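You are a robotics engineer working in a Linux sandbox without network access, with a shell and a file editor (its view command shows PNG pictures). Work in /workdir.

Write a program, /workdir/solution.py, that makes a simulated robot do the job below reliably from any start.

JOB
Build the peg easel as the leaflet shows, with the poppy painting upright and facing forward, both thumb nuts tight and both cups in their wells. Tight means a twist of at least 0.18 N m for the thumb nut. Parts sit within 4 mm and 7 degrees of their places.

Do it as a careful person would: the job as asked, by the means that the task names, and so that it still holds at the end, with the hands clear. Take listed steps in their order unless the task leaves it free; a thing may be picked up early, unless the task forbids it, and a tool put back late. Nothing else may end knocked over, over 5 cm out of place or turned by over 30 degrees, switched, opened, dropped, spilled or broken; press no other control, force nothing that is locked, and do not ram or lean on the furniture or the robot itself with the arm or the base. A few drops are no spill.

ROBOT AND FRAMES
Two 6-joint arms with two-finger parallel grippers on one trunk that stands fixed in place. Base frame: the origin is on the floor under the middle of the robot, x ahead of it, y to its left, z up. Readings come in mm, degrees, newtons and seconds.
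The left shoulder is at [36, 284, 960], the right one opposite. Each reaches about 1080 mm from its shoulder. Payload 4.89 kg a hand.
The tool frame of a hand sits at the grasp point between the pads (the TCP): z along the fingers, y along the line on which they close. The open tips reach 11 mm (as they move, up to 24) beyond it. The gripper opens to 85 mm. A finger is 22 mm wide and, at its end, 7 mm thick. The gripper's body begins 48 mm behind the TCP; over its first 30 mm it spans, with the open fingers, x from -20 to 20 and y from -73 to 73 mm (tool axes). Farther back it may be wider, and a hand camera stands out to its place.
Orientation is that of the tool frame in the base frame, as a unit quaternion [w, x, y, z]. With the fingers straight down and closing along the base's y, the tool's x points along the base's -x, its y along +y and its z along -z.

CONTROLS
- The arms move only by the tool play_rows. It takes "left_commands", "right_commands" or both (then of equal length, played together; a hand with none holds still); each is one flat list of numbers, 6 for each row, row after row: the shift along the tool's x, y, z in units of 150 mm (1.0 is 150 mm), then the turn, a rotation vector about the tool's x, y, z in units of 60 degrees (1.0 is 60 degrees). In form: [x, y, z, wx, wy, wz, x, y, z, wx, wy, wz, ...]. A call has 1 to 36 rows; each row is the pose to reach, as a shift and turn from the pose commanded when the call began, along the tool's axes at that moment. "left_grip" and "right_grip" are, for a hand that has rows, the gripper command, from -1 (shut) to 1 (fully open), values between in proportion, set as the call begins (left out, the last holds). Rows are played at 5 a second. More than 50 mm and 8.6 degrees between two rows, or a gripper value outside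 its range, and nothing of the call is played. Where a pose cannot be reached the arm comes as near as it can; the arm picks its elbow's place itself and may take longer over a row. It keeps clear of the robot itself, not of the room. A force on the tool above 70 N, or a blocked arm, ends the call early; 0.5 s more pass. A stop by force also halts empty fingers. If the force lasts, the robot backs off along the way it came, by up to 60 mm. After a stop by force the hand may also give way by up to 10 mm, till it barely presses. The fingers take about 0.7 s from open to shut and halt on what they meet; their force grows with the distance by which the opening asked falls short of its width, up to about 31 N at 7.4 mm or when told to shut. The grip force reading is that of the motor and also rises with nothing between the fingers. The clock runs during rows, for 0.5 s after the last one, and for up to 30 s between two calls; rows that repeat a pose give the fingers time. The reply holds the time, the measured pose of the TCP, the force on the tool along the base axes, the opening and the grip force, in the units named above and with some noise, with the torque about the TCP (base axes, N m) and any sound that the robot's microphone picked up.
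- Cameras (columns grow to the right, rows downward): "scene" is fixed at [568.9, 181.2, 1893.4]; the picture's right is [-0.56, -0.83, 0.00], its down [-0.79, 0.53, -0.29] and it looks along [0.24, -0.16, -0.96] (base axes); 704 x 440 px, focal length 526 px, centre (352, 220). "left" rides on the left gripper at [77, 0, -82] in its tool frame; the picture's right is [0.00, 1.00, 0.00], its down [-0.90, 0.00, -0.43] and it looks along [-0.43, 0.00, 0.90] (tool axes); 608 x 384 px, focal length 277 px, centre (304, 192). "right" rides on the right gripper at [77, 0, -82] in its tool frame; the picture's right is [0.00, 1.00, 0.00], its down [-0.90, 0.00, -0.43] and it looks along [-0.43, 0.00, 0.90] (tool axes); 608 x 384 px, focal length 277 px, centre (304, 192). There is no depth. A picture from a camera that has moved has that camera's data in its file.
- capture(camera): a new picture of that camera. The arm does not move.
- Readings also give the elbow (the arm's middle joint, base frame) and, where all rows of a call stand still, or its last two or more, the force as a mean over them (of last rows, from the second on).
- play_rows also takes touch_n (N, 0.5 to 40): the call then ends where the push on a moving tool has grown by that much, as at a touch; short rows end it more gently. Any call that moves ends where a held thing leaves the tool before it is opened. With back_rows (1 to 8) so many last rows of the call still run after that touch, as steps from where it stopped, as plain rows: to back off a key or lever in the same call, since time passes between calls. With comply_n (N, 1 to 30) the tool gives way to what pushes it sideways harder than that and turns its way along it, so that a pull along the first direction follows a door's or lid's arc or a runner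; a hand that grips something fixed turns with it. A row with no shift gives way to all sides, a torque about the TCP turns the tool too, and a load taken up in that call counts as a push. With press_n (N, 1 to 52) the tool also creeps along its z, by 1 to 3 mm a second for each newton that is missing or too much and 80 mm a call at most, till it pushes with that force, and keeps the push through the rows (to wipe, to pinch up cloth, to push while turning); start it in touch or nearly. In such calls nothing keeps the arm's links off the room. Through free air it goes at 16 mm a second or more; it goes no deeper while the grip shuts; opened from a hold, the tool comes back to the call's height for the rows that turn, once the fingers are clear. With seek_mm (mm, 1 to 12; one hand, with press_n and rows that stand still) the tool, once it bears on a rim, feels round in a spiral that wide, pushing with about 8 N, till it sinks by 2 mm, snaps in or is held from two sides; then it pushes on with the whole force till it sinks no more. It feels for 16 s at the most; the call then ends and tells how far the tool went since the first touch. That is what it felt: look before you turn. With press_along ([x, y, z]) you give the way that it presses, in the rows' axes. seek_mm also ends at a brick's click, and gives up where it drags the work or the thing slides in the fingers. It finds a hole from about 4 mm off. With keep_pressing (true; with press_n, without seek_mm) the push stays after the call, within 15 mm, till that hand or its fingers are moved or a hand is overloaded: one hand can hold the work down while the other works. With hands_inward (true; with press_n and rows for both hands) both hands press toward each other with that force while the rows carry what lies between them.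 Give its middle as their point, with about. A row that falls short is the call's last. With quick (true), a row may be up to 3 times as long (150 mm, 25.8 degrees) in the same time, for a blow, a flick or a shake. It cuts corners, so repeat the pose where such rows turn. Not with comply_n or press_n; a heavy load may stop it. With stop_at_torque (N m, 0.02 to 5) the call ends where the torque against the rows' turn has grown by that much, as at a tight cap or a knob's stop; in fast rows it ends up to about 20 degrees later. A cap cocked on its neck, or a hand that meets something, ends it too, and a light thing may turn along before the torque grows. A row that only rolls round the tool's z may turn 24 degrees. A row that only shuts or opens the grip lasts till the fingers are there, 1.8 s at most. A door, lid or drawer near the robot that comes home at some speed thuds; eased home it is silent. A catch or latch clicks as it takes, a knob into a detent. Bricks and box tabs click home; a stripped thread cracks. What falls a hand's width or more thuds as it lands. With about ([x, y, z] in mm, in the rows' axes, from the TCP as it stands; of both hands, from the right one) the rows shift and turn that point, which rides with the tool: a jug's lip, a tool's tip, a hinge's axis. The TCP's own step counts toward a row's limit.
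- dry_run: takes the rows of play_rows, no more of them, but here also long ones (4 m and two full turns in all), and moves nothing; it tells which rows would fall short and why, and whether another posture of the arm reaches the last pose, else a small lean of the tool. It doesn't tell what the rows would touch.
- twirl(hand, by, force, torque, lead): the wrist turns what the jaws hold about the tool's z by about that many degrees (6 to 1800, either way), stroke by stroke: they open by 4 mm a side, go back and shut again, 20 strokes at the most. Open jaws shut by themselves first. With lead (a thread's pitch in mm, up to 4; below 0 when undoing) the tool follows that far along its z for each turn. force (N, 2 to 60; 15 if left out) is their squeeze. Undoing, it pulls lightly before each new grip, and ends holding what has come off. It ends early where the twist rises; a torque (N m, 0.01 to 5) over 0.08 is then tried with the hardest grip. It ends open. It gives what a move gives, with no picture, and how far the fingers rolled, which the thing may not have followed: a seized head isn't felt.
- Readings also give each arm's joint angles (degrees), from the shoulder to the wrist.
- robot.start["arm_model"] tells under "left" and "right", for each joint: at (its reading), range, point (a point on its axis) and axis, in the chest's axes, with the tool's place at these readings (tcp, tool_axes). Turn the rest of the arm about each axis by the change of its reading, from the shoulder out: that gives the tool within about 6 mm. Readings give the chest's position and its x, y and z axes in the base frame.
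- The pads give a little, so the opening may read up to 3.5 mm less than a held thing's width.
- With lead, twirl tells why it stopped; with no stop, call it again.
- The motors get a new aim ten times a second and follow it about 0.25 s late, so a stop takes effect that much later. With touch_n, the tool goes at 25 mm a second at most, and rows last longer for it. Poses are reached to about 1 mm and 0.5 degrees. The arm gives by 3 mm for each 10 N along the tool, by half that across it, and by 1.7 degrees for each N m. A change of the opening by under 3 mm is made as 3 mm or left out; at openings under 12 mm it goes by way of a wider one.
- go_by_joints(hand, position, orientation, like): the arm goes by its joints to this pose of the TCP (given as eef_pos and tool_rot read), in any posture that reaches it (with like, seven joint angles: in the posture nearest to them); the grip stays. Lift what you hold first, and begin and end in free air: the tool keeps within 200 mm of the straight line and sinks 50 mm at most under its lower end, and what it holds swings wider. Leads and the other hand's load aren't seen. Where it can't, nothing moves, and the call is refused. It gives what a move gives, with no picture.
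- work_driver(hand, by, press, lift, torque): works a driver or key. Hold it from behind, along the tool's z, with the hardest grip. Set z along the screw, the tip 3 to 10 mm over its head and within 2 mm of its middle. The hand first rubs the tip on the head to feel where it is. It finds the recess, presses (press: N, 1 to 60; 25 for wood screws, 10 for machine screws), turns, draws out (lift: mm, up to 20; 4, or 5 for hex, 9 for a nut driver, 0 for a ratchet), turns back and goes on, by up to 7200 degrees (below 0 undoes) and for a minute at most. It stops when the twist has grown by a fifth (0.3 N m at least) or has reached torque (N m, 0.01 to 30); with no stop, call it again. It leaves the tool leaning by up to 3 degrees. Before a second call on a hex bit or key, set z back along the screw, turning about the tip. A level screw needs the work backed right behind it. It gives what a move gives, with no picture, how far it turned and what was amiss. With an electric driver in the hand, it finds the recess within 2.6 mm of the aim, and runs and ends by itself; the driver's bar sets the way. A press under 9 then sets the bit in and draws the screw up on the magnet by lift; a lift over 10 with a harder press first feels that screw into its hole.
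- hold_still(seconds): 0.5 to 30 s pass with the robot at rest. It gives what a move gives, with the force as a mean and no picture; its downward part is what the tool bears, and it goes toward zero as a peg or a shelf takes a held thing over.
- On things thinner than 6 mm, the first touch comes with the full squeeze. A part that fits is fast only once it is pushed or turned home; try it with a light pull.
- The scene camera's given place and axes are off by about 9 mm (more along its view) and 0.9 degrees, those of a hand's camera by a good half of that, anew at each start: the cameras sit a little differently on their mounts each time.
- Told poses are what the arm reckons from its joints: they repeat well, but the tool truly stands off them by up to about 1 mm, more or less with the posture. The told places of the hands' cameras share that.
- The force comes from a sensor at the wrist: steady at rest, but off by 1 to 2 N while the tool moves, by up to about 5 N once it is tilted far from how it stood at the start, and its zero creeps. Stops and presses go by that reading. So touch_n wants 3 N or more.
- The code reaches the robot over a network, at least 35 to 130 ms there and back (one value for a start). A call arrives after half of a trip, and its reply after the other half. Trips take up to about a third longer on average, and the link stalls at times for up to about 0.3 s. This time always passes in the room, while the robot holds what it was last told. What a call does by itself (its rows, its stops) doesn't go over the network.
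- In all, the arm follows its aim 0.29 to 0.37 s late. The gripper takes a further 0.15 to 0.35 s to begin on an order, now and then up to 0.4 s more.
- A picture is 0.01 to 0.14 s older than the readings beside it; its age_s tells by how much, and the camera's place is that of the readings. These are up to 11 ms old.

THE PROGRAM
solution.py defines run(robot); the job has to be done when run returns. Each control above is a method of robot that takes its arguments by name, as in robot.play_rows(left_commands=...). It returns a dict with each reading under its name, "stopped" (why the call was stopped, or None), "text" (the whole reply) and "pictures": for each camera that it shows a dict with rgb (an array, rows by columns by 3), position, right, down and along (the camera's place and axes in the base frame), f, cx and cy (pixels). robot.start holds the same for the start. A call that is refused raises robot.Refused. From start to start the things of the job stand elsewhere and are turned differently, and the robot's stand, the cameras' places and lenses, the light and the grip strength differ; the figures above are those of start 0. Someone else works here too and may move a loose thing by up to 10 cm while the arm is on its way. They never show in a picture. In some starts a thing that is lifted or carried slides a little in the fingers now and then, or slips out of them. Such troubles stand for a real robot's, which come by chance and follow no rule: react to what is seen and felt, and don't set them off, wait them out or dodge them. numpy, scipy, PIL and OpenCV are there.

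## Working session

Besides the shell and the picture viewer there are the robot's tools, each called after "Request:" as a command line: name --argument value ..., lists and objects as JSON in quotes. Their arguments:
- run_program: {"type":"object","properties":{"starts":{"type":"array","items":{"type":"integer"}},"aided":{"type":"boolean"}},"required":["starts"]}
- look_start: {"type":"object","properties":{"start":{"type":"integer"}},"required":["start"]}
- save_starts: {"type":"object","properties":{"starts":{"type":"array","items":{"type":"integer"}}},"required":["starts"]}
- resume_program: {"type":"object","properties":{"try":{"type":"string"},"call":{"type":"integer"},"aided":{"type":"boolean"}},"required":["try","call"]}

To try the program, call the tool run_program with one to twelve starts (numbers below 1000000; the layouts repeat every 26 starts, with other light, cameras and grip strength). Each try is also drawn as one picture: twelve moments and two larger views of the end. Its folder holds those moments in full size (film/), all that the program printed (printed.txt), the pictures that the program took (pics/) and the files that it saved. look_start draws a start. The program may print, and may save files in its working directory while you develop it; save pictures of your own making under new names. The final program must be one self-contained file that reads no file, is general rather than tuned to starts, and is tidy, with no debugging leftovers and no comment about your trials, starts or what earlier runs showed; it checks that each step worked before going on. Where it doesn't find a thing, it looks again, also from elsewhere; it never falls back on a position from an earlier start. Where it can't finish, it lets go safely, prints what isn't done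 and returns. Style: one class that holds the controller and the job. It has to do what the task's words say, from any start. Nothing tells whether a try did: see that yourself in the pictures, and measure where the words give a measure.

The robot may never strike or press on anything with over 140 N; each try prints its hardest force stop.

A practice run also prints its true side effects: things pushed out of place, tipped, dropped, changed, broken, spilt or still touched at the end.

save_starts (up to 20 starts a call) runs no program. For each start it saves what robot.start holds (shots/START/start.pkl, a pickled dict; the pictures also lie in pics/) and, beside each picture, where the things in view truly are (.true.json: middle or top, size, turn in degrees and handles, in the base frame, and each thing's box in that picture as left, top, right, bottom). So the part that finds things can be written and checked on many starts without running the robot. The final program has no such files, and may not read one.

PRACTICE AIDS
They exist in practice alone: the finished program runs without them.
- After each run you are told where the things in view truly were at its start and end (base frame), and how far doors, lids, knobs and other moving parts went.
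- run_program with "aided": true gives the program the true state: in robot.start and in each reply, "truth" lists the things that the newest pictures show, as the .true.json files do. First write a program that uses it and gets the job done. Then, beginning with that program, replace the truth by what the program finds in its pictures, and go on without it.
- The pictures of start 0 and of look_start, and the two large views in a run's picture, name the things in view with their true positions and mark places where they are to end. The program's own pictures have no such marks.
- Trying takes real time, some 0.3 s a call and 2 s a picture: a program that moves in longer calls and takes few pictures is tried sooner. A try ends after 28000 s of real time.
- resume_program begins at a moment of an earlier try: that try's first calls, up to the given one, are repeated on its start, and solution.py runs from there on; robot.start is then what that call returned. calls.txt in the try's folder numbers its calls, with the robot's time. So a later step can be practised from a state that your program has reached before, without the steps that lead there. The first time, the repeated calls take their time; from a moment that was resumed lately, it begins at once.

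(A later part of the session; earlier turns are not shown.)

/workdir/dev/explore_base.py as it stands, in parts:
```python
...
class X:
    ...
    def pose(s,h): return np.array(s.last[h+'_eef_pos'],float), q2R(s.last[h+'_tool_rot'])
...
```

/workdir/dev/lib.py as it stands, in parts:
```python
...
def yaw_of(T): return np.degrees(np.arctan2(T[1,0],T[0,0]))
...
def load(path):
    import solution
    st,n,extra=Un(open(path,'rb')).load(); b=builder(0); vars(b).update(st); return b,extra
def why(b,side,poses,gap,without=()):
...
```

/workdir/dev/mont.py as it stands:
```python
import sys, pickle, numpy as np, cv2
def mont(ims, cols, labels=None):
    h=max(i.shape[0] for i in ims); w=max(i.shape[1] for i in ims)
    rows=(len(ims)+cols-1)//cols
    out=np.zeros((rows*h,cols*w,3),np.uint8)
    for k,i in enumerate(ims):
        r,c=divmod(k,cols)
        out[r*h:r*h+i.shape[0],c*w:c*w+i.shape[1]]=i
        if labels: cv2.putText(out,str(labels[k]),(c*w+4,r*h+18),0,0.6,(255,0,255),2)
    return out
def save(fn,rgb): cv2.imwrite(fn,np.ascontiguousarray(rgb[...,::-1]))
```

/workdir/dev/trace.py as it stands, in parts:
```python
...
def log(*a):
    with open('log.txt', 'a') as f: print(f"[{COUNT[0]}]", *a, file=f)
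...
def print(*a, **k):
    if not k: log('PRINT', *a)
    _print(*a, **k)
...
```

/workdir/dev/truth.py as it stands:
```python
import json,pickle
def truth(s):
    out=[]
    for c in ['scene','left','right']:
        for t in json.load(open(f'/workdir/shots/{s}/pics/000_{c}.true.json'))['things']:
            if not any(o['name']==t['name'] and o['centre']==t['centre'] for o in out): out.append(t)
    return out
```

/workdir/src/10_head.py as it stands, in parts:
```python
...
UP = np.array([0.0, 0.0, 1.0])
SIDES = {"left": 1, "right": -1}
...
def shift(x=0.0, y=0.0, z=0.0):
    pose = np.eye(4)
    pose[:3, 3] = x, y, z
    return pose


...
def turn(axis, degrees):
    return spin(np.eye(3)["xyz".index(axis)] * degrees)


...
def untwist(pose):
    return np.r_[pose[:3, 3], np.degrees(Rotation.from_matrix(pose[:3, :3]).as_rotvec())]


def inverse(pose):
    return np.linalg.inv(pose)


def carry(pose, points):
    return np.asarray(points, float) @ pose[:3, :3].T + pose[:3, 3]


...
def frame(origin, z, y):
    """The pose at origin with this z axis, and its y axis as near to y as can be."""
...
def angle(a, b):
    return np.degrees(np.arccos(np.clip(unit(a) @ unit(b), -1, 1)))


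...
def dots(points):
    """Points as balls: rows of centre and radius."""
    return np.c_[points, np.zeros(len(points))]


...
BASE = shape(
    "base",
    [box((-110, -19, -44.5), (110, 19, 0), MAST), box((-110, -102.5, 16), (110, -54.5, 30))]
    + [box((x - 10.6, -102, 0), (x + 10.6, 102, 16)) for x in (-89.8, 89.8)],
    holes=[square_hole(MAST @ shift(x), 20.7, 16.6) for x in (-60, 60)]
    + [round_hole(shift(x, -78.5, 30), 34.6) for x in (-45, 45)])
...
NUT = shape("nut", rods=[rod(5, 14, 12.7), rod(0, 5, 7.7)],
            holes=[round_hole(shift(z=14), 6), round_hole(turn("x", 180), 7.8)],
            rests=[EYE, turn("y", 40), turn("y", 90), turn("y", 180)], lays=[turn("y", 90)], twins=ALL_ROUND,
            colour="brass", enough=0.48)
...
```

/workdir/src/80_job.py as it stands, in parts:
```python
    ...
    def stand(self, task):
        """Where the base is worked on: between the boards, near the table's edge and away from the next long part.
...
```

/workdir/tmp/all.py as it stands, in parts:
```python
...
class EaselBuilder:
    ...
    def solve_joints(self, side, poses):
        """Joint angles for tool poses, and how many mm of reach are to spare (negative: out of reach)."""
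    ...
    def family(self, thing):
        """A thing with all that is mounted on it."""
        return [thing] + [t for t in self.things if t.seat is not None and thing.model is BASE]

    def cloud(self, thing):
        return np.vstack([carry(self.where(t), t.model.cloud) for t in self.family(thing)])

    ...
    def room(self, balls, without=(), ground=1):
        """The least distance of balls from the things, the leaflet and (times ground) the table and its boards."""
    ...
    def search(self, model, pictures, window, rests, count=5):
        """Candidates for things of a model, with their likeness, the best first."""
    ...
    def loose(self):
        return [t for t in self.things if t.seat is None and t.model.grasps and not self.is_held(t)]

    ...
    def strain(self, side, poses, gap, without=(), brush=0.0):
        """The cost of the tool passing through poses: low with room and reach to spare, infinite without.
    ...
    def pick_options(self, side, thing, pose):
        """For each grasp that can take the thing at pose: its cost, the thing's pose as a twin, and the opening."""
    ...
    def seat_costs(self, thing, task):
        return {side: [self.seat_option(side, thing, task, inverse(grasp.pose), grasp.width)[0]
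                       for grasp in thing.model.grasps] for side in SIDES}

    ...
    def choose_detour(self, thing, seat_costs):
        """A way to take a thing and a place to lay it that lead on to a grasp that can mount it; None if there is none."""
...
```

```bash
cd /workdir; cat dev/lib.py dev/tx.py dev/t1.py; cat dev/build.sh; ls runs/035_start40 | head -30; head -50 runs/035_start40/log.txt | cut -c1-200
```

```text
import pickle,sys,types,time,glob; sys.path.insert(0,'/workdir'); sys.path.insert(0,'/workdir/dev')
open('/workdir/tmp/all.py','w').write(''.join(open(f).read() for f in sorted(glob.glob('/workdir/src/*.py'))))
exec(compile(''.join(open(f).read() for f in sorted(glob.glob('/workdir/src/*.py'))),'/workdir/tmp/all.py','exec'),globals())
from mont import mont,save
from truth import truth
np.set_printoptions(precision=2,suppress=True,linewidth=170)
def builder(s): return EaselBuilder(types.SimpleNamespace(start=pickle.load(open(f'/workdir/shots/{s%26}/start.pkl','rb'))))
def draw(b,p,things,scale=2):
    o=cv2.resize(p.rgb,None,fx=scale,fy=scale,interpolation=cv2.INTER_CUBIC)
    for t in things:
        m=b.match(p,t,2.5)
        if m:
            for u,n,f,w in zip(m.pixels,m.normals,m.offsets,m.weights):
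                cv2.circle(o,tuple(np.int32((u-n*f+.5)*scale)),1,(0,0,255) if abs(f)<1 and w>.3 else (255,0,0),-1)
    return o
def yaw_of(T): return np.degrees(np.arctan2(T[1,0],T[0,0]))
NAMES={'base':'easel base','upright':'easel upright','ledge':'canvas ledge','holder':'top canvas holder','rail':'head rail','painting':'poppy field painting','peg':'easel peg','nut':'thumb nut','cup':'dipper cup'}
MODELS={m.name:m for m in (BASE,UPRIGHT,LEDGE,HOLDER,RAIL,PAINTING,PEG,NUT,CUP,BLOCK,BOARD,RACK)}
def err(s,t):
    c=carry(t.pose,t.model.middle); T=[q for q in truth(s%26) if q['name']==NAMES.get(t.model.name) or (t.model is BOARD and 'board' in q['name'])]
    if not T: return f'{c}'
    q=min(T,key=lambda q:length(c-q['centre']))
    return f"{c-q['centre']} yaw {yaw_of(t.pose):.1f}/{q['yaw']} tilt {angle(t.pose[:3,2],UP):.0f}/{q['tilt']}"
def crop(b,p,t,size=200,dots=True,centre=None,radius=None):
    pose=b.pose_in(p,t); c=carry(pose,t.model.middle) if centre is None else centre
    u,d=project(p,b.lens(p),c); r=(radius or t.model.radius*1.35)*p.f/max(d,1); k=size/(2*r)
    if d<30 or not(0<u[0]<608 and 0<u[1]<384): return None
    M=np.array([[k,0,size/2-k*u[0]],[0,k,size/2-k*u[1]]]); o=cv2.warpAffine(p.rgb,M,(size,size),flags=cv2.INTER_CUBIC)
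    m=b.match(p,t,2.5) if dots else None
    if m:
        for q,n,f,w in zip(m.pixels,m.normals,m.offsets,m.weights):
            cv2.circle(o,tuple(np.int32(np.round(M@np.r_[q-n*f,1]))),1,(0,0,255) if abs(f)<1 and w>.3 else (255,0,255),-1)
    return o
def world(s):
    b=builder(s); b.mount,T=pickle.load(open(f'/workdir/tmp/w{s}.pkl','rb')); b.things=[b.new_thing(MODELS[n],p) for n,p in T]; b.base=b.things[0]; return b
class Un(pickle.Unpickler):
    def persistent_load(self, n): return MODELS[n]
def load(path):
    import solution
    st,n,extra=Un(open(path,'rb')).load(); b=builder(0); vars(b).update(st); return b,extra
def why(b,side,poses,gap,without=()):
    j,sp=b.solve_joints(side,poses); best=(99,)
    if sp.min()<3: return f'reach {sp.round()} {j[np.argmin(sp)].round()}'
    for k,pose in enumerate(poses):
        balls=b.body(side,pose,gap); balls[:,3]+=4*(balls[:,3]>12)
        h=(balls[:,2]-740-balls[:,3])*6; i=np.argmin(h)
        if h[i]<best[0]: best=(round(h[i],1),'table',k,carry(inverse(pose),balls[i,:3]).round(),balls[i,3])
        for t in b.things:
            if any(t is w for w in without): continue
            for place,half,r in t.model.solids:
                d=(distances(balls[:,:3],b.where(t)@place,half,r)-balls[:,3])*(6 if t.model is BOARD else 1); i=np.argmin(d)
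                if d[i]<best[0]: best=(round(d[i],1),t.model.name,k,carry(inverse(pose),balls[i,:3]).round(),balls[i,3])
    return best
import json
def pics_of(b,run,upto,first=1):
    out=[]
    for f in sorted(glob.glob(f'/workdir/runs/{run}/pics/*.png')):
        n,side=f.split('/')[-1][:-4].split('_')
        if side=='scene' or not first<=int(n)<=upto: continue
        s=json.load(open(f[:-4]+'.json')); told=frame(s['position'],s['along'],s['down']); o=OTHER[side]
        out.append(Record(side=side,rgb=cv2.imread(f)[...,::-1].copy(),f=s['f'],gap=85,layers={},centre=np.array([s['cx'],s['cy']])-.5,told=told,error=EYE,tools={side:told@inverse(LENS),o:b.rest_pose(o)},other=b.body(o,b.rest_pose(o),85),n=int(n)))
    return out

def wake(robot, path):
    b = EaselBuilder(robot); reading = b.reading; restore(b, path); b.reading = reading; b.doubt = 0
    b.aim = {s: b.tool(s) for s in SIDES}
    return b
def truths(b):
    T = {}
    for t in b.reading.get('truth', []): T.setdefault(t['name'], []).append(t)
    return T
def probe(b, side, tag=''):
    p = b.capture(side); b.fit_easel([p]) if 0 else 0
    T = truths(b); out = []
    M = inverse(b.base.pose @ MAST @ shift(z=-SOCKET_DEPTH))
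    for n in ('easel peg', 'easel upright', 'canvas ledge', 'easel base', 'thumb nut'):
        for t in sorted(T.get(n, []), key=lambda t: t['centre'][1]):
            c = carry(M, t['centre'])
            if abs(c[0]) < 100: out.append(f"{n.split()[-1][:3]} {c.round(1)} {t['yaw']:.0f}/{t['tilt']}")
    log('PROBE', tag, ' | '.join(out)); return p
def prep():
    pass

def run(robot):
    b = wake(robot, '/workdir/runs/027_start6/c0103_recover.pkl')
    for task in b.tasks[:2]: b.persist(b.do, task)
#!/bin/bash
# build.sh [dev files...] : joins src pieces into solution.py
cd /workdir; cat src/*.py "$@" > solution.py; python3 -m py_compile solution.py && wc -l solution.py
c0028_move.pkl
c0028_stock.pkl
c0033_recover.pkl
c0039_move.pkl
c0043_recover.pkl
c0049_move.pkl
c0053_recover.pkl
c0059_move.pkl
c0063_recover.pkl
c0069_move.pkl
c0073_recover.pkl
c0079_move.pkl
c0083_recover.pkl
c0089_move.pkl
c0093_recover.pkl
c0099_move.pkl
calls.txt
film
film.png
log.txt
o0033_inspect_base.jpg
o0039_inspect_base.jpg
o0043_inspect_base.jpg
o0049_inspect_base.jpg
o0053_inspect_base.jpg
o0059_inspect_base.jpg
o0063_inspect_base.jpg
o0069_inspect_base.jpg
o0073_inspect_base.jpg
o0079_inspect_base.jpg
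[0] survey; known []
[28] stock namespace(height=740.0, near=np.float64(660.7285915899156), far=np.float64(1034.7285915899156)) [array([-4.93, -0.27, -4.36, -0.28, -0.23,  0.43]), array([-2.02, -3.45, -2.75, -0.01,  0.14,
[28] === move base
[33] inspect right base [879.04 -31.29 769.81] yaw 83.4 tilt 0.2 like 0.96 2
[33] SETBACK in move_base : the base cannot be carried to its place
[33] PRINT Setback: the base cannot be carried to its place.
[39] inspect right base [878.92 -31.42 769.73] yaw 83.4 tilt 0.1 like 0.97 2
[39] === move base
[43] inspect right base [878.98 -31.4  769.24] yaw 83.4 tilt 0.1 like 0.97 2
[43] SETBACK in move_base : the base cannot be carried to its place
[43] PRINT Setback: the base cannot be carried to its place.
[49] inspect right base [879.14 -31.24 769.54] yaw 83.4 tilt 0.1 like 0.98 2
[49] === move base
[53] inspect right base [878.77 -31.35 769.53] yaw 83.4 tilt 0.1 like 0.96 2
[53] SETBACK in move_base : the base cannot be carried to its place
[53] PRINT Setback: the base cannot be carried to its place.
[59] inspect right base [879.05 -31.36 769.57] yaw 83.5 tilt 0.1 like 0.97 2
[59] === move base
[63] inspect right base [878.92 -31.27 769.38] yaw 83.4 tilt 0.1 like 0.97 2
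[63] SETBACK in move_base : the base cannot be carried to its place
[63] PRINT Setback: the base cannot be carried to its place.
[69] inspect right base [878.92 -31.33 769.63] yaw 83.4 tilt 0.1 like 0.97 2
[69] === move base
[73] inspect right base [878.97 -31.38 769.49] yaw 83.4 tilt 0.1 like 0.97 2
[73] SETBACK in move_base : the base cannot be carried to its place
[73] PRINT Setback: the base cannot be carried to its place.
[79] inspect right base [879.1  -31.32 769.62] yaw 83.4 tilt 0.1 like 0.98 2
[79] === move base
[83] inspect right base [879.11 -31.33 769.44] yaw 83.5 tilt 0.1 like 0.97 2
[83] SETBACK in move_base : the base cannot be carried to its place
[83] PRINT Setback: the base cannot be carried to its place.
[89] inspect right base [878.98 -31.17 769.57] yaw 83.5 tilt 0.1 like 0.96 2
[89] === move base
[93] inspect right base [878.99 -31.28 769.52] yaw 83.5 tilt 0.1 like 0.97 2
[93] SETBACK in move_base : the base cannot be carried to its place
[93] PRINT Setback: the base cannot be carried to its place.
[99] inspect right base [879.11 -31.51 769.38] yaw 83.5 tilt 0.1 like 0.97 2
[99] === move base
[103] inspect right base [878.94 -31.29 769.38] yaw 83.5 tilt 0.1 like 0.96 2
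[103] SETBACK in move_base : the base cannot be carried to its place
[103] PRINT Setback: the base cannot be carried to its place.
[103] PRINT Cannot go on: too many setbacks.
[105] PRINT Not done: upright, upright, peg, peg, ledge, painting, holder, rail, nut, nut, cup, cup
[105] END t 253.7 real 389 pics 42
[105] OWN base [878.7 -31.3] 83.5 fast [False, False]
[105] VERDICT FAILED upright UNSEEN | upright UNSEEN | peg UNSEEN | peg UNSEEN | ledge UNSEEN | painting UNSEEN | holder UNSEEN | rail UNSEEN | nut UNSEEN | nut UNSEEN | cup UNSEEN | cup UNSEEN
```

```bash
cd /workdir; export OMP_NUM_THREADS=1 OPENBLAS_NUM_THREADS=1; cat > tmp/q1.py <<'E'
exec(open('/workdir/dev/lib.py').read())
b,extra=load('/workdir/runs/035_start40/c0028_move.pkl')
for t in b.things: print(t.model.name, carry(t.pose,t.model.middle), round(yaw_of(t.pose)), round(angle(t.pose[:3,2],UP)))
goal=b.stand(b.tasks[0]); print('goal',goal[:3,3],yaw_of(goal))
base=b.base; family=b.family(base); points=carry(inverse(base.pose),b.cloud(base))
rotation=untwist(inverse(base.pose)@goal)[5]
for yaw in (rotation, rotation - 360 * np.sign(rotation)):
  for lift,early in product((14,28,48,70),(1,.5,2)):
    steps = np.linspace(0, 1, 6 + int(abs(yaw) / 8))
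    way = [shift(*(goal - base.pose)[:3, 3] * t ** early + lift * UP) @ base.pose @ turn("z", yaw * t) for t in steps]
    r=min(b.room(dots(carry(pose, points)), family) for pose in way)
    print(round(yaw),lift,early,round(r,1))
    if r>6:
      for side in SIDES:
        for index,(cost,_,op) in b.pick_options(side,base,base.pose).items():
            g=BASE.grasps[index]; path=[p@g.pose for p in way+[goal]]+[goal@g.pose@shift(z=-60)]
            j,sp=b.solve_joints(side,path)
            print('   ',side,index,b.strain(side,path,op,family),sp.min().round(),j[[0,-1],5].round(), why(b,side,path,op,family))
      break
E
python3 tmp/q1.py
```

```text
base [879.48 -30.68 769.31] 83 0
parts board [860.75 245.43 748.26] 0 0
parts board [ 868.06 -304.35  748.62] 1 0
ledge [ 866.95 -214.91  761.03] 1 0
holder [ 713.68 -173.51  754.93] 93 7
painting [ 868.99 -398.83  811.16] -179 0
upright [862.71 149.24 753.38] -90 90
upright [862.81 205.25 753.34] -90 90
rail [900.35 265.23 753.1 ] 180 1
peg block [940.52 335.07 760.27] 0 0
cup [ 797.11 -326.72  762.25] 0 1
cup [779.27 271.74 760.31] 0 1
nut [905.91 384.82 746.54] -145 1
nut [968.43 378.74 750.44] 59 52
peg [751.93 394.38 759.76] 0 1
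peg [798.58 391.98 760.8 ] 0 3
rack [ 868.82 -398.81  756.16] -179 0
goal [850.    -5.46 740.  ] -89.99999999999999
-173 14 1 2.4
-173 14 0.5 1.5
-173 14 2 3.6
-173 28 1 7.4
    left 0 inf -99.0 [105. -72.] reach [ 43.  47.  50.  52.  53.  54.  53.  52.  50.  47.  43.  39.  34.  29.  23.  17.  10.   4.  -2. -99. -99. -99. -99. -99. -99. -99. -99. -99. -99.] [ 16.  83.   0.  77.  79. -28.]
    left 1 inf -99.0 [-75. 108.] reach [ 43.  47.  50.  52.  53.  54.  53.  52.  50.  47.  43.  39.  34.  29. -99. -99.  10.   4.  -2. -99. -99. -99. -99. -99. -99. -99. -99. -99. -99.] [  16.   70.   29.  100.   78. -174.]
    left 2 inf -99.0 [101. -67.] reach [ 66.  62.  57.  52.  45.  37.  29.  20.  10.   0. -99. -99. -99. -99. -99. -99. -99. -99. -99. -99. -99. -99. -99. -99. -99. -99. -99. -99. -99.] [15. 83.  0. 76. 72. 29.]
    left 3 inf -99.0 [-79. 113.] reach [ 66.  62.  57.  52.  45.  37.  29.  20.  10.   0. -99. -99. -99. -99. -99. -99. -99. -99. -99. -99. -99. -99. -99. -99. -99. -99. -99. -99. -99.] [  15.   83.    0.   76.   72. -151.]
    left 4 inf -99.0 [109. -76.] reach [ 14.  25.  36.  46.  55.  63.  70.  77.  82.  85.  88.  89.  89.  88.  85.  82.  77.  71.  65.  57.  49.  40.  31.  21.  12.   2. -99. -99. -99.] [ 15.  83.   0.  75.  72. -75.]
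    left 5 inf -99.0 [-71. 104.] reach [ 14.  25.  36.  46.  55.  63.  70.  77.  82.  85.  88.  89.  89.  88.  85. -99. -99.  71.  65.  57.  49.  40.  31.  21.  12.   2. -99. -99. -99.] [  16.   60.   53.  128.   78. -177.]
    left 6 inf -99.0 [ 97. -62.] reach [ 81.  70.  58.  44.  29.  14. -99. -99. -99. -99. -99. -99. -99. -99. -99. -99. -99. -99. -99. -99. -99. -99. -99. -99. -99. -99. -99. -99. -99.] [12. 83.  2. 76. 59. 49.]
    left 7 inf -99.0 [-83. 118.] reach [ 81.  70.  58.  44.  29.  14. -99. -99. -99. -99. -99. -99. -99. -99. -99. -99. -99. -99. -99. -99. -99. -99. -99. -99. -99. -99. -99. -99. -99.] [  12.   83.    2.   76.   59. -131.]
    right 0 inf -99.0 [-65. 107.] reach [ 65.  61.  56.  51.  45.  39.  33.  26.  19.  11.   4. -99. -99. -99. -99. -99. -99. -99. -99. -99. -99. -99. -99. -99. -99. -99. -99. -99. -99.] [ 22.  82.   3.  82. 102.  12.]
    right 1 inf -99.0 [115. -73.] reach [ 65.  61.  56.  51.  45.  39.  33.  26.  19. -99. -99. -99. -99. -99. -99. -99. -99. -99. -99. -99. -99. -99. -99. -99. -99. -99. -99. -99. -99.] [ 22.  73.  22.  95. 102. 178.]
    right 2 inf -99.0 [-60. 103.] reach [ 26.  15.   5. -99. -99. -99. -99. -99. -99. -99. -99. -99. -99. -99. -99. -99. -99. -99. -99. -99. -99. -99. -99. -99. -99. -99. -99.  -1. -99.] [ 23.  83.   0.  79. 109. -38.]
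    right 3 inf -99.0 [120. -77.] reach [ 26.  15.   5. -99. -99. -99. -99. -99. -99. -99. -99. -99. -99. -99. -99. -99. -99. -99. -99. -99. -99. -99. -99. -99. -99. -99. -99.  -1. -99.] [ 23.  83.   0.  79. 109. 142.]
    right 4 inf -99.0 [-69. 112.] reach [ 99. 101. 102. 102. 101.  98.  95.  90.  84.  77.  69.  61.  52.  42.  32.  22.  12.   1. -99. -99. -99. -99. -99. -99. -99. -99. -99. -99. -99.] [ 24.  84.   0.  81. 109.  60.]
    right 5 inf -99.0 [111. -68.] reach [ 99. 101. 102. 102. 101.  98.  95.  90.  84. -99. -99.  61.  52.  42.  32.  22.  12.   1. -99. -99. -99. -99. -99. -99. -99. -99. -99. -99. -99.] [ 22.  61.  51. 128. 101. 175.]
    right 8 inf -99.0 [-72. 118.] reach [124. 132. 139. 143. 146. 147. 145. 142. 138. 131. 123. 114. 103.  91.  79.  65.  50.  35.  19.   3. -99. -99. -99. -99. -99. -99. -99. -99. -99.] [ 27.  85.   0.  81. 122.  75.]
    right 9 inf -99.0 [108. -62.] reach [124. 132. 139. 143. 146. 147. 145. 142. 138. 131. -99. -99. 103.  91.  79.  65.  50.  35.  19.   3. -99. -99. -99. -99. -99. -99. -99. -99. -99.] [ 22.  58.  65. 152. 103. 179.]
187 14 1 1.2
187 14 0.5 0.7
187 14 2 1.9
187 28 1 2.9
187 28 0.5 2.4
187 28 2 3.8
187 48 1 19.8
    left 0 inf -99.0 [105. -72.] reach [ 41.  39.  36.  32.  28.  24.  18.  13.   7.   1. -99. -99. -99. -99. -99. -99. -99. -99. -99. -99. -99. -99. -99. -99. -99. -99. -99. -99. -99. -99. -99.] [ 24.  82.   0.  84. 102. 174.]
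    left 1 inf -99.0 [-75. 108.] reach [ 41.  39.  36.  32.  28.  24.  18.  13.   7.   1. -99. -99. -99. -99. -99. -99. -99. -99. -99. -99. -99. -99. -99. -99. -99. -99. -99. -99. -99. -99. -99.] [ 24.  82.   0.  84. 102.  -6.]
    left 2 inf -99.0 [101. -67.] reach [ 64.  69.  73.  76.  77.  77.  76.  74.  70.  66.  61. -99. -99.  39.  31.  22.  13.   4. -99. -99. -99. -99. -99. -99. -99. -99. -99. -99. -99. -99. -99.] [ 24.  63.  43. 122. 102. 178.]
    left 3 inf -99.0 [-79. 113.] reach [ 64.  69.  73.  76.  77.  77.  76.  74.  70.  66.  61.  54.  47.  39.  31.  22.  13.   4. -99. -99. -99. -99. -99. -99. -99. -99. -99. -99. -99. -99. -99.] [ 26.  83.   0.  84. 109.  47.]
    left 4 inf -99.0 [109. -76.] reach [ 12.   3. -99. -99. -99. -99. -99. -99. -99. -99. -99. -99. -99. -99. -99. -99. -99. -99. -99. -99. -99. -99. -99. -99. -99. -99. -99. -99. -99. -99. -99.] [ 26.  83.   0.  85. 109. 124.]
    left 5 inf -99.0 [-71. 104.] reach [ 12.   3. -99. -99. -99. -99. -99. -99. -99. -99. -99. -99. -99. -99. -99. -99. -99. -99. -99. -99. -99. -99. -99. -99. -99. -99. -99. -99. -99. -99. -99.] [ 26.  83.   0.  85. 109. -56.]
    left 6 inf -99.0 [ 97. -62.] reach [ 80.  91. 101. 110. 116. 121. 123. 124. 123. 120. 116. -99. -99.  93.  83.  72.  60.  47.  33.  18.   3. -99. -99. -99. -99. -99. -99. -99. -99. -99. -99.] [ 24.  58.  61. 150. 101. 174.]
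    left 7 inf -99.0 [-83. 118.] reach [ 80.  91. 101. 110. 116. 121. 123. 124. 123. 120. 116. 109. 102.  93.  83.  72.  60.  47.  33.  18.   3. -99. -99. -99. -99. -99. -99. -99. -99. -99. -99.] [ 29.  84.   0.  83. 122.  69.]
    right 0 inf -99.0 [-65. 107.] reach [ 63.  67.  70.  73.  75.  76.  76.  75.  73.  71.  67.  63.  59.  53.  47.  41. -99. -99.  20.  13.   5.  -1. -99. -99. -99. -99. -99. -99. -99. -99. -99.] [  14.   65.   35.  101.   78. -176.]
    right 1 inf -99.0 [115. -73.] reach [ 63.  67.  70.  73.  75.  76.  76.  75.  73.  71.  67.  63.  59.  53.  47.  41.  34.  27.  20.  13.   5.  -1. -99. -99. -99. -99. -99. -99. -99. -99. -99.] [ 15.  81.   0.  74.  80. -35.]
    right 2 inf -99.0 [-60. 103.] reach [ 23.  34.  45.  55.  65.  73.  81.  88.  94.  99. 102. 105. 106. 106. 104. 102.  98. -99. -99.  81.  73.  64.  55.  45.  35.  25.  14.   4. -99.  -1. -99.] [  14.   57.   56.  128.   78. -179.]
    right 3 inf -99.0 [120. -77.] reach [ 23.  34.  45.  55.  65.  73.  81.  88.  94.  99. 102. 105. 106. 106. 104. 102.  98.  93.  88.  81.  73.  64.  55.  45.  35.  25.  14.   4. -99.  -1. -99.] [ 14.  82.   0.  74.  73. -76.]
    right 4 inf -99.0 [-69. 112.] reach [ 97.  94.  90.  85.  79.  72.  64.  55.  45.  35.  25.  14.   3. -99. -99. -99. -99. -99. -99. -99. -99. -99. -99. -99. -99. -99. -99. -99. -99. -99. -99.] [  13.   81.    0.   72.   74. -160.]
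    right 5 inf -99.0 [111. -68.] reach [ 97.  94.  90.  85.  79.  72.  64.  55.  45.  35.  25.  14.   3. -99. -99. -99. -99. -99. -99. -99. -99. -99. -99. -99. -99. -99. -99. -99. -99. -99. -99.] [13. 81.  0. 72. 74. 20.]
    right 8 inf -99.0 [-72. 118.] reach [123. 114. 103.  91.  77.  62.  45.  28.  11. -99. -99. -99. -99. -99. -99. -99. -99. -99. -99. -99. -99. -99. -99. -99. -99. -99. -99. -99. -99. -99. -99.] [   9.   82.    0.   68.   61. -141.]
    right 9 inf -99.0 [108. -62.] reach [123. 114. 103.  91.  77.  62.  45.  28.  11. -99. -99. -99. -99. -99. -99. -99. -99. -99. -99. -99. -99. -99. -99. -99. -99. -99. -99. -99. -99. -99. -99.] [ 9. 82.  0. 68. 61. 39.]
```

View /workdir/runs/035_start40/film.png

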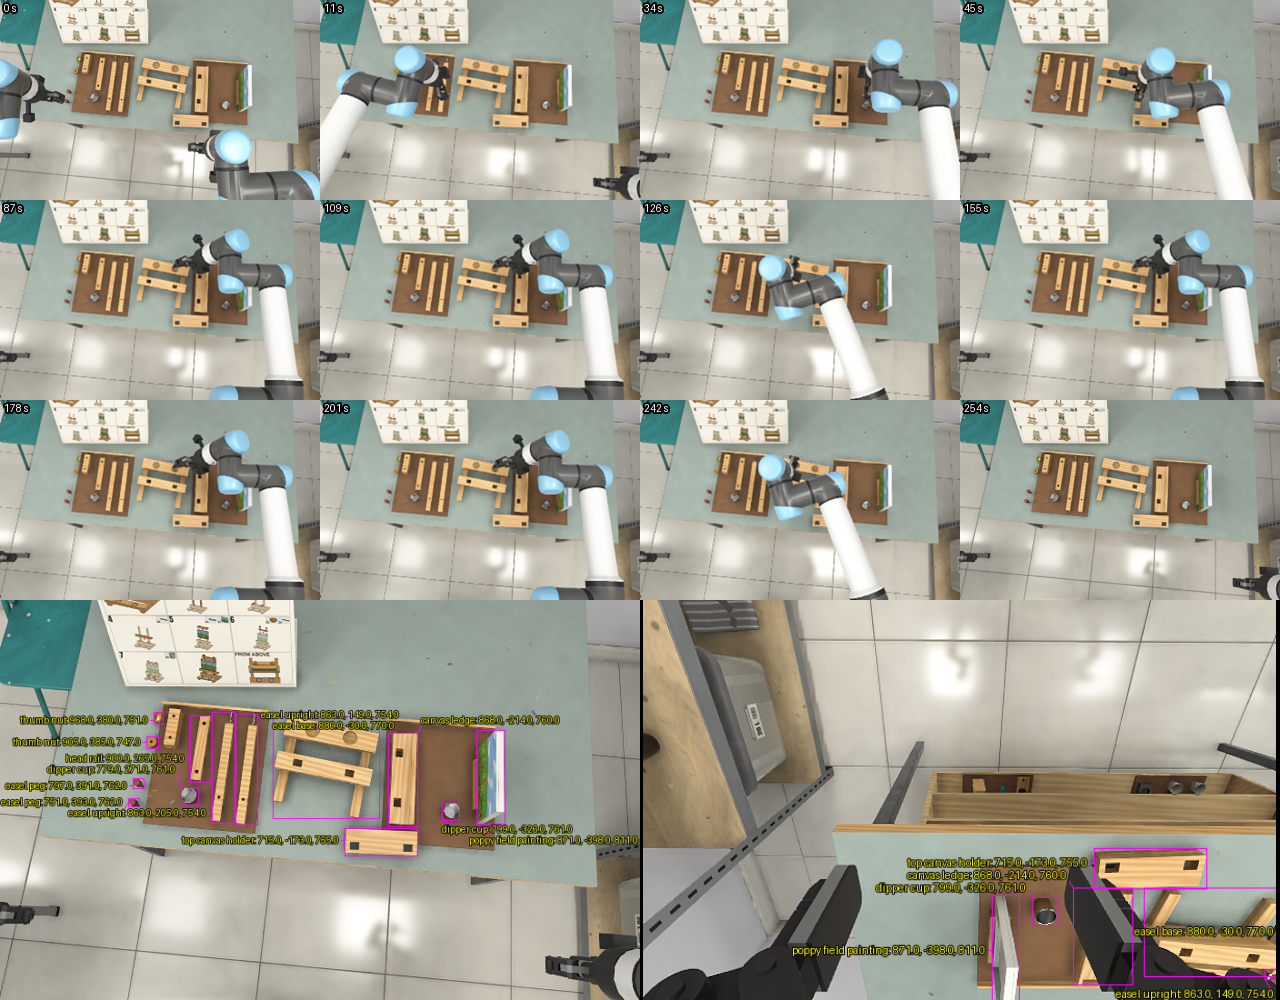

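```bash
cd /workdir; awk -F'[][]' '$2>=636 && $2<=870' runs/035_start36/log.txt | cut -c1-170 | grep -v "^\[[0-9]*\] travel" | head -70
```

```text
[636]     l  {'touch_n': 6} pos [965.8 392.6 768. ] F [ 1.2  0.8 -0.3] T [-0.12  0.15 -0.04] gap 40.7  
[637]     l  {'left_grip': -1.0} pos [965.8 392.7 768.2] F [1.3 0.7 0. ] T [-0.1   0.16 -0.04] gap 26.0  
[639]      pegs 1314.1 [[-59.5, -5.6, 55.3], [59.6, -4.9, 55.4]]
[639]   grip like 0.77 change [-0.4  -0.1  -0.36  0.11  2.42 -0.04]
[640]     l  {} pos [834.  408.3 799. ] F [1.9 0.6 0.1] T [-0.08  0.28 -0.05] gap 0.0 stopped in row 11 (left hand): the held thing left the tool 
[640] SETBACK in travel : the left arm was stopped: stopped in row 11 (left hand): the held thing left the tool; the commanded pose is now the measured one
[640] PRINT Setback: the left arm was stopped: stopped in row 11 (left hand): the held thing left the tool; the commanded pose is now the measured one.
[647]      pegs 1335.4 [[-59.5, -5.6, 55.3], [59.6, -4.9, 55.4]]
[655]      pegs 1358.0 [[-59.5, -5.6, 55.3], [59.6, -4.9, 55.4]]
[655] inspect right base [799.19  -4.45 768.33] yaw 87.8 tilt 0.1 like 0.89 2
[655] FIND AGAIN nut [839.74 404.59 747.  ] yaw 0.0 tilt 0.0
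[658]      pegs 1364.1 [[-59.1, -5.3, 56.6], [60.0, -4.6, 56.5]]
[661]      pegs 1369.5 [[-59.1, -5.3, 56.6], [60.0, -4.6, 56.5]]
[663]      pegs 1372.3 [[-59.1, -5.3, 56.6], [60.0, -4.6, 56.5]]
[663]   found nut [853.47 382.23 751.91] yaw -91.1 tilt 159.4
[663] === install nut t 1372.3 real 1763
[665]      pegs 1376.2 [[-59.1, -5.3, 56.6], [60.0, -4.6, 56.5]]
[668]      pegs 1382.5 [[-59.1, -5.3, 56.6], [60.0, -4.6, 56.5]]
[671]      pegs 1388.7 [[-59.1, -5.3, 56.6], [60.0, -4.6, 56.5]]
[671] inspect left nut [853.53 382.11 751.49] yaw -91.1 tilt 160.1 like 0.82 3
[671] grasp left nut cost 4.8 open 40 tip [-3.  0.  4.] z [-0.71  0.    0.71] x [-0.71  0.   -0.71] DETOUR
[674]   SHORT right [ 500. -470. 1040.] (np.float64(3.312099032335901), np.float64(0.36236911925845855))
[678]      pegs 1434.9 [[-59.1, -5.3, 56.6], [60.0, -4.6, 56.5]]
[678]   last look nut [0.83 0.76 0.79 0.83] points 80
[680]     l  {'touch_n': 6} pos [849.5 376.  773.9] F [1.5 1.7 1.5] T [-0.29  0.26  0.07] gap 40.7  
[681]     l  {'left_grip': -1.0} pos [849.5 376.  774. ] F [1.5 1.7 1.6] T [-0.29  0.26  0.07] gap 25.5  
[683]      pegs 1441.7 [[-59.1, -5.3, 56.6], [60.0, -4.6, 56.5]]
[683]   grip like 0.77 change [-0.35 -0.23 -0.32 -0.05 -1.63 -0.14]
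[686]      pegs 1449.3 [[-59.1, -5.3, 56.6], [60.0, -4.6, 56.5]]
[686]   grip like 0.74 change [-0.19 -0.21 -0.19  0.22  0.39  0.15]
[688]     l  {'touch_n': 4} pos [735.4 404.7 766.4] F [0.6 0.9 2.1] T [-0.12  0.21 -0.01] gap 25.5 stopped in row 5 (left hand): TOUCH 
[694]      pegs 1464.2 [[-59.1, -5.3, 56.6], [60.0, -4.6, 56.5]]
[696]      pegs 1468.8 [[-59.1, -5.3, 56.6], [60.0, -4.6, 56.5]]
[698]      pegs 1472.6 [[-59.1, -5.3, 56.6], [60.0, -4.6, 56.5]]
[698] inspect left nut [754.82 404.11 753.15] yaw 0.0 tilt 92.4 like 0.73 3
[698] grasp left nut cost 5.5 open 33 tip [-3.  0.  4.] z [-0.71  0.    0.71] x [-0.71  0.   -0.71] DETOUR
[702]      pegs 1511.5 [[-59.1, -5.3, 56.6], [60.0, -4.6, 56.5]]
[702]   last look nut [0.74 0.7  0.67 0.69] points 74
[704]     l  {'touch_n': 6} pos [735.4 402.3 767.2] F [1.1 1.7 1.7] T [-0.21  0.34 -0.08] gap 33.7  
[705]     l  {'left_grip': -1.0} pos [735.4 402.3 767.3] F [1.3 1.4 1.8] T [-0.18  0.36 -0.06] gap 25.3  
[707]      pegs 1518.1 [[-59.1, -5.3, 56.6], [60.0, -4.6, 56.5]]
[707]   grip like 0.77 change [ 0.18 -0.55  0.16 -0.03 -0.66 -0.25]
[709]      pegs 1519.8 [[-59.1, -5.3, 56.6], [60.0, -4.6, 56.5]]
[709]   grip like 0.76 change [ 0.08 -0.09  0.09 -0.14 -0.39 -0.18]
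[711]     l  {'touch_n': 4} pos [735.4 405.3 766.9] F [1.8 1.2 2.5] T [-0.14  0.4  -0.04] gap 25.3 stopped in row 5 (left hand): TOUCH 
[717]      pegs 1534.8 [[-59.1, -5.3, 56.6], [60.0, -4.6, 56.5]]
[719]      pegs 1539.4 [[-59.1, -5.3, 56.6], [60.0, -4.6, 56.5]]
[721]      pegs 1543.1 [[-59.1, -5.3, 56.6], [60.0, -4.6, 56.5]]
[721] inspect left nut [755.4  405.7  752.68] yaw 0.0 tilt 91.7 like 0.73 3
[721] grasp left nut cost 4.6 open 40 tip [-3.  0.  4.] z [-0.71  0.    0.71] x [-0.71  0.   -0.71] DETOUR
[725]      pegs 1582.0 [[-59.1, -5.3, 56.6], [60.0, -4.6, 56.5]]
[725]   last look nut [0.73 0.72 0.66 0.68] points 74
[727]     l  {'touch_n': 6} pos [736.4 405.3 767.5] F [0.4 1.5 1.4] T [-0.17  0.23 -0.07] gap 40.5  
[728]     l  {'left_grip': -1.0} pos [736.4 405.3 767.5] F [0.5 1.2 1.3] T [-0.15  0.23 -0.06] gap 25.3  
[730]      pegs 1588.7 [[-59.1, -5.3, 56.6], [60.0, -4.6, 56.5]]
[730]   grip like 0.78 change [ 0.34 -0.25  0.24  0.11  0.81  0.  ]
[732]      pegs 1590.4 [[-59.1, -5.3, 56.6], [60.0, -4.6, 56.5]]
[732]   grip like 0.77 change [-0.06 -0.16 -0.07 -0.1   0.62 -0.16]
[734]     l  {'touch_n': 4} pos [735.  405.  766.6] F [0.9 1.3 2.4] T [-0.11  0.31 -0.02] gap 25.3 stopped in row 5 (left hand): TOUCH 
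[740]      pegs 1605.4 [[-59.1, -5.3, 56.6], [60.0, -4.6, 56.5]]
[742]      pegs 1609.9 [[-59.1, -5.3, 56.6], [60.0, -4.6, 56.5]]
[744]      pegs 1613.7 [[-59.1, -5.3, 56.6], [60.0, -4.6, 56.5]]
[744] inspect left nut [755.66 405.88 752.71] yaw -159.4 tilt 92.4 like 0.72 3
[744] grasp left nut cost 4.6 open 40 tip [-3.  0.  4.] z [-0.71  0.    0.71] x [-0.71  0.   -0.71] DETOUR
[748]      pegs 1652.8 [[-59.1, -5.3, 56.6], [60.0, -4.6, 56.5]]
[748]   last look nut [0.74 0.7  0.66 0.69] points 75
[750]     l  {'touch_n': 6} pos [736.8 404.8 767.7] F [0.7 1.4 1.4] T [-0.17  0.27 -0.06] gap 40.0  
[751]     l  {'left_grip': -1.0} pos [736.7 404.7 767.8] F [0.5 1.3 1.4] T [-0.17  0.22 -0.07] gap 25.3  
[753]      pegs 1659.2 [[-59.1, -5.3, 56.6], [60.0, -4.6, 56.5]]
[753]   grip like 0.8 change [ 0.54 -0.34  0.41  0.07  0.71 -0.06]
```

```bash
cd /workdir; for s in 43 44; do echo == $s; awk -F'[][]' '$2>=98 && $2<=130' runs/035_start$s/log.txt | cut -c1-170 | head -14; done; echo; grep -h "last look" runs/035_start*/log.txt | sed 's/^\[[0-9]*\] //' | awk '{print $3, $4, $5}' | sort | awk '{a[$1]=a[$1]" "$2} END{for(k in a) print k, a[k]}' | cut -c1-400; grep -h "last look" runs/035_start43/log.txt | head -3
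```

```text
== 43
[104] inspect left upright [813.58 100.45 754.91] yaw -90.0 tilt 89.8 like 0.87 2
[104] grasp left upright cost 1.8 open 34 tip [ 0.    2.1  62.91] z [ 0.    0.95 -0.31] x [ 0.   -0.31 -0.95] 
[108]   last look upright [0.8  0.89 0.54] points 107
[110]     l  {'touch_n': 6} pos [748.5 100.5 774.7] F [ 0.9 -0.4  1.2] T [ 0.04  0.1  -0.02] gap 34.3  
[111]     l  {'left_grip': -1.0} pos [748.5 100.5 774.6] F [ 1.1 -0.7  1.1] T [ 0.07  0.13 -0.03] gap 0.0  
[113] SETBACK in grasp : the fingers missed the upright
[113] PRINT Setback: the fingers missed the upright.
[121] inspect right base [757.68 -88.02 769.22] yaw -90.4 tilt 0.1 like 0.95 2
[121] === install upright t 256.4 real 403
[128] FIND AGAIN upright [815.36 108.85 759.39] yaw -89.7 tilt 87.2
== 44
[102] inspect left upright [912.35  47.82 753.79] yaw -89.8 tilt 89.9 like 0.88 2
[102] grasp left upright cost 3.7 open 34 tip [  0.    5.5 100. ] z [0. 1. 0.] x [ 0.  0. -1.] 
[106]   last look upright [0.58 0.87 0.89] points 143
[108]     l  {'touch_n': 6} pos [878.3  48.1 773.3] F [0.3 0.3 0.1] T [-0.03  0.05  0.03] gap 34.3  
[109]     l  {'left_grip': -1.0} pos [878.3  48.2 773.2] F [0.3 0.4 0. ] T [-0.05  0.04  0.03] gap 0.0  
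[111] SETBACK in grasp : the fingers missed the upright
[111] PRINT Setback: the fingers missed the upright.
[117] inspect right base [ 828.65 -152.17  769.51] yaw -90.1 tilt 0.1 like 0.92 2
[117] === install upright t 245.4 real 408
[123] FIND AGAIN upright [914.32  43.14 761.29] yaw -88.6 tilt 88.5
[129]   found upright [906.65  98.71 753.62] yaw -90.0 tilt 90.5

ledge  [0.75 [0.84 [0.87 [0.88 [0.9 [0.94 [0.96 [0.96 [0.96 [0.97 [0.98
painting  [0.02 [0.14 [0.48 [0.49 [0.88 [0.88 [0.88 [0.89 [0.91 [0.91 [0.94
nut  [0.52 [0.66 [0.73 [0.74 [0.74 [0.74 [0.74 [0.75 [0.78 [0.81 [0.81 [0.83 [0.83 [0.84 [0.84 [0.84 [0.84 [0.85 [0.85 [0.85 [0.86 [0.86 [0.87 [0.87 [0.87 [0.87 [0.87 [0.88 [0.89 [0.89 [0.9 [0.9 [0.9 [0.92 [0.92 [0.93 [0.93
base  [0.82 [0.87 [0.9 [0.91 [0.91 [0.94 [0.94 [0.94 [0.94 [0.94 [0.94 [0.94 [0.94 [0.94 [0.95 [0.95 [0.96 [0.96 [0.96 [0.97 [0.97 [0.97
upright  [0.58 [0.78 [0.79 [0.8 [0.8 [0.8 [0.8 [0.82 [0.82 [0.84 [0.84 [0.84 [0.88 [0.88 [0.89 [0.89 [0.89 [0.89 [0.89 [0.9 [0.9 [0.9 [0.92 [0.93 [0.93 [0.95
rail  [0.89 [0.9 [0.91 [0.92 [0.93 [0.93 [0.94 [0.94 [0.95 [0.95 [0.95 [0.96 [0.96
holder  [0.93 [0.93 [0.93 [0.94 [0.94 [0.96 [0.96 [0.96 [0.96 [0.97 [0.98 [0.98 [0.98 [0.98
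cup  [0.74 [0.75 [0.76 [0.76 [0.76 [0.78 [0.79 [0.8 [0.8 [0.8 [0.81 [0.82 [0.82 [0.82 [0.82 [0.83 [0.83 [0.84 [0.84 [0.85 [0.85 [0.85 [0.86
peg  [0.69 [0.71 [0.72 [0.74 [0.75 [0.76 [0.76 [0.76 [0.77 [0.78 [0.78 [0.78 [0.78 [0.79 [0.79 [0.79 [0.8 [0.8 [0.8 [0.8 [0.81 [0.82 [0.82 [0.82 [0.82 [0.83 [0.85
[37]   last look base [0.97 0.93 0.86] points 372
[63]   last look upright [0.92 0.87 0.94] points 107
[108]   last look upright [0.8  0.89 0.54] points 107
```

```bash
cd /workdir; export OMP_NUM_THREADS=1 OPENBLAS_NUM_THREADS=1; awk -F'[][]' '$2>=753 && $2<=870' runs/035_start36/log.txt | cut -c1-170 | grep -E "inspect|grasp|SETB|found"; ls runs/035_start36/*.pkl | tail -8; cat > tmp/q2.py <<'E'
exec(open('/workdir/dev/lib.py').read())
b,extra=load(sorted(glob.glob('/workdir/runs/035_start36/c08*_recover.pkl'))[0])
nut=[t for t in b.loose() if t.model is NUT][0]; print(nut.pose, carry(nut.pose,NUT.middle))
b.doubt=0
task=b.tasks[9]
costs=b.seat_costs(nut,task)
print({s:np.round(c,1) for s,c in costs.items()})
now={s:b.pick_options(s,nut,nut.pose) for s in SIDES}
print({s:{k:round(v[0],1) for k,v in o.items()} for s,o in now.items()})
plan=b.choose_detour(nut,costs); print(plan)
print({s:{k:round(v[0],1) for k,v in b.pick_options(s,nut,plan.place).items()} for s in SIDES})
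for k in (8,9,10,11):
  pose=frame(nut.pose[:3,3],nut.pose[:3,2],np.cross(UP,nut.pose[:3,2]))
  for tw in NUT.twins:
    tool=pose@tw@NUT.grasps[k].pose
    if tool[2,2]<-.5 and abs(tool[2,1])<.1: print(k,tool[:3,2],why(b,'left',[tool, tool @ shift(z=-20), tool @ shift(z=-60), shift(z=40) @ tool],40,[nut]))
E
python3 tmp/q2.py
```

```text
[767] inspect left nut [755.87 405.03 752.37] yaw -130.0 tilt 91.6 like 0.74 3
[767] grasp left nut cost 4.9 open 40 tip [-3.  0.  4.] z [-0.71  0.    0.71] x [-0.71  0.   -0.71] DETOUR
[790] inspect left nut [754.88 404.87 752.8 ] yaw -165.7 tilt 93.2 like 0.72 3
[790] grasp left nut cost 5.0 open 40 tip [-3.  0.  4.] z [-0.71  0.    0.71] x [-0.71  0.   -0.71] DETOUR
[805] SETBACK in fetch : the nut cannot be brought into a fit grasp
[805] PRINT Setback: the nut cannot be brought into a fit grasp.
[818] inspect right base [799.35  -4.61 768.4 ] yaw 87.8 tilt 0.2 like 0.9 2
[827] inspect left nut [754.43 405.59 752.65] yaw 116.5 tilt 91.2 like 0.74 3
[827] grasp left nut cost 7.2 open 40 tip [-3.   0.  11.5] z [-0.82  0.   -0.57] x [ 0.57  0.   -0.82] DETOUR
[854] inspect left nut [754.73 405.87 747.01] yaw 150.0 tilt 3.0 like 0.89 3
[854] grasp left nut cost 2.6 open 40 tip [0. 0. 3.] z [ 0.  0. -1.] x [-1.  0. -0.] 
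runs/035_start36/c0640_recover.pkl
runs/035_start36/c0663_install.pkl
runs/035_start36/c0805_recover.pkl
runs/035_start36/c0818_install.pkl
runs/035_start36/c0941_install.pkl
runs/035_start36/c0956_recover.pkl
runs/035_start36/c0979_install.pkl
runs/035_start36/c1025_install.pkl
[[ -0.    -0.     1.   748.06]
 [  0.    -1.     0.   405.  ]
 [  1.     0.     0.   752.27]
 [  0.     0.     0.     1.  ]] [755.06 405.   752.27]
{'left': array([1.5, 1.5, inf, inf, inf, inf, inf, inf, inf, inf, inf, inf, inf, inf]), 'right': array([1.6, 1.6, inf, inf, inf, inf, inf, inf, inf, inf, inf, inf, inf, inf])}
{'left': {2: np.float64(5.2), 3: np.float64(2.9), 11: np.float64(3.4), 12: np.float64(4.8), 13: np.float64(2.5)}, 'right': {}}
namespace(cost=np.float64(5.738623402194459), side='left', grasp=namespace(pose=array([[ 0.57,  0.  , -0.82, 16.31],
       [ 0.  , -1.  ,  0.  ,  0.  ],
       [-0.82, -0.  , -0.57, 25.02],
       [ 0.  ,  0.  ,  0.  ,  1.  ]]), width=26, cost=1), pose=array([[ -0.  ,  -0.  ,   1.  , 748.06],
       [  0.  ,  -1.  ,   0.  , 405.  ],
       [  1.  ,   0.  ,   0.  , 752.27],
       [  0.  ,   0.  ,   0.  ,   1.  ]]), opening=40, place=array([[ -0.97,  -0.26,   0.  , 755.06],
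       [  0.26,  -0.97,   0.  , 405.  ],
       [  0.  ,   0.  ,   1.  , 740.  ],
       [  0.  ,   0.  ,   0.  ,   1.  ]]))
{'left': {0: np.float64(0.5), 1: np.float64(0.5), 6: np.float64(1.8), 7: np.float64(1.7), 8: np.float64(2.2), 9: np.float64(2.1), 10: np.float64(2.5), 11: np.float64(2.4)}, 'right': {}}
8 [-0.71 -0.   -0.71] reach [-99. -99. -99. -99.] [ -8.  78.  18.  52.  95. 175.]
9 [-0.71 -0.   -0.71] reach [  8. -99. -99.   4.] [-8. 86.  0. 41. 95. -5.]
10 [-0.57 -0.   -0.82] reach [-99. -99. -99. -99.] [ -8.  65.  42.  73.  95. 173.]
11 [-0.57 -0.   -0.82] (np.float64(10.0), 'parts board', 0, array([-11., -27.,  22.]), np.float64(0.0))
```

```bash
cd /workdir; grep -n "last look" -B6 -A3 dev/trace.py; python3 - <<'E'
import re,glob,collections
A=collections.defaultdict(list)
for f in sorted(glob.glob('/workdir/runs/035_start*/log.txt')):
    L=open(f).read().split('\n')
    for i,l in enumerate(L):
        m=re.search(r'last look (\w+) \[(.*)\] points (\d+)',l)
        if m:
            bad=any('SETBACK in grasp' in x for x in L[i:i+8])
            A[m[1]].append((float(m[2].split()[-1]),'!'*bad))
for k,v in A.items(): print(k,' '.join(f'{a}{b}' for a,b in sorted(v)))
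E
```

```text
120-wrap('stroke', after=st1)
121-wrap('choose_hands', after=lambda b, p, t: log('  hands', p.side, p.end, round(p.cost, 1), p.grasp.pose[:3, 2], p.grasp.pose[:3, 0]))
122-wrap('tighten', after=lambda b, r, t, p: log('  tightened', t.fast, 't', b.reading['t']))
123-wrap('capture', after=lambda b, r, s: b.tasks[7].done and pegs(b) and log('     pegs', b.reading['t'], pegs(b)))
124-wrap('choose_drag', after=lambda b, p, t: log('DRAG', told(b, t), p and (p.side, round(p.cost, 1), p.move, p.tool[:3, 2])))
125-def last_look(b, r, pics, thing, rough=False):
126:    if sys._getframe(2).f_code.co_name == 'grasp': log('  last look', thing.model.name, np.array([b.likeness([p], thing) for p in pics]), 'points', round(b.agreement(pics[-1:], thing)[1]))
127-import sys
128-wrap('settle', after=last_look)
129-LATEST = []
base 0.7 0.8 0.81 0.84 0.84 0.84 0.84 0.85 0.86 0.86 0.89 0.9 0.9 0.91 0.91 0.91 0.93 0.93 0.93 0.93 0.94 0.95
upright 0.4! 0.54! 0.56 0.76 0.77 0.86 0.89! 0.92 0.93 0.93 0.94 0.94 0.94 0.94 0.95 0.95 0.96 0.96 0.96 0.97 0.97 0.97 0.97 0.97 0.97 0.97
peg 0.67 0.7 0.72 0.73 0.73 0.74 0.74! 0.74! 0.75 0.75 0.76 0.77 0.77 0.77 0.77 0.78 0.79 0.81 0.81 0.81 0.82 0.82 0.82 0.82 0.83 0.83 0.84
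ledge 0.84 0.88 0.88 0.9 0.91 0.92 0.92 0.92 0.93 0.94 0.95
painting 0.41 0.46 0.47 0.47 0.48 0.48 0.48 0.48 0.48 0.48 0.76
holder 0.79 0.81 0.88 0.89 0.92 0.92 0.92 0.93 0.94 0.95 0.95 0.96 0.96 0.97
rail 0.34! 0.87 0.87 0.89 0.91 0.93 0.95 0.96 0.96 0.97 0.97 0.97 0.98
nut 0.49 0.68 0.69 0.69 0.69 0.69 0.7 0.76! 0.8 0.81 0.81 0.81 0.82 0.83 0.83 0.84 0.84 0.85 0.85 0.86 0.86 0.86 0.86 0.86 0.87 0.87 0.88 0.88 0.88 0.88 0.89 0.9 0.91 0.92 0.92 0.92 0.92
cup 0.75 0.78 0.8 0.8 0.8 0.8 0.82 0.83 0.83 0.84 0.84 0.85 0.85 0.85 0.85 0.86 0.86 0.86 0.86 0.87 0.87 0.87 0.87
```

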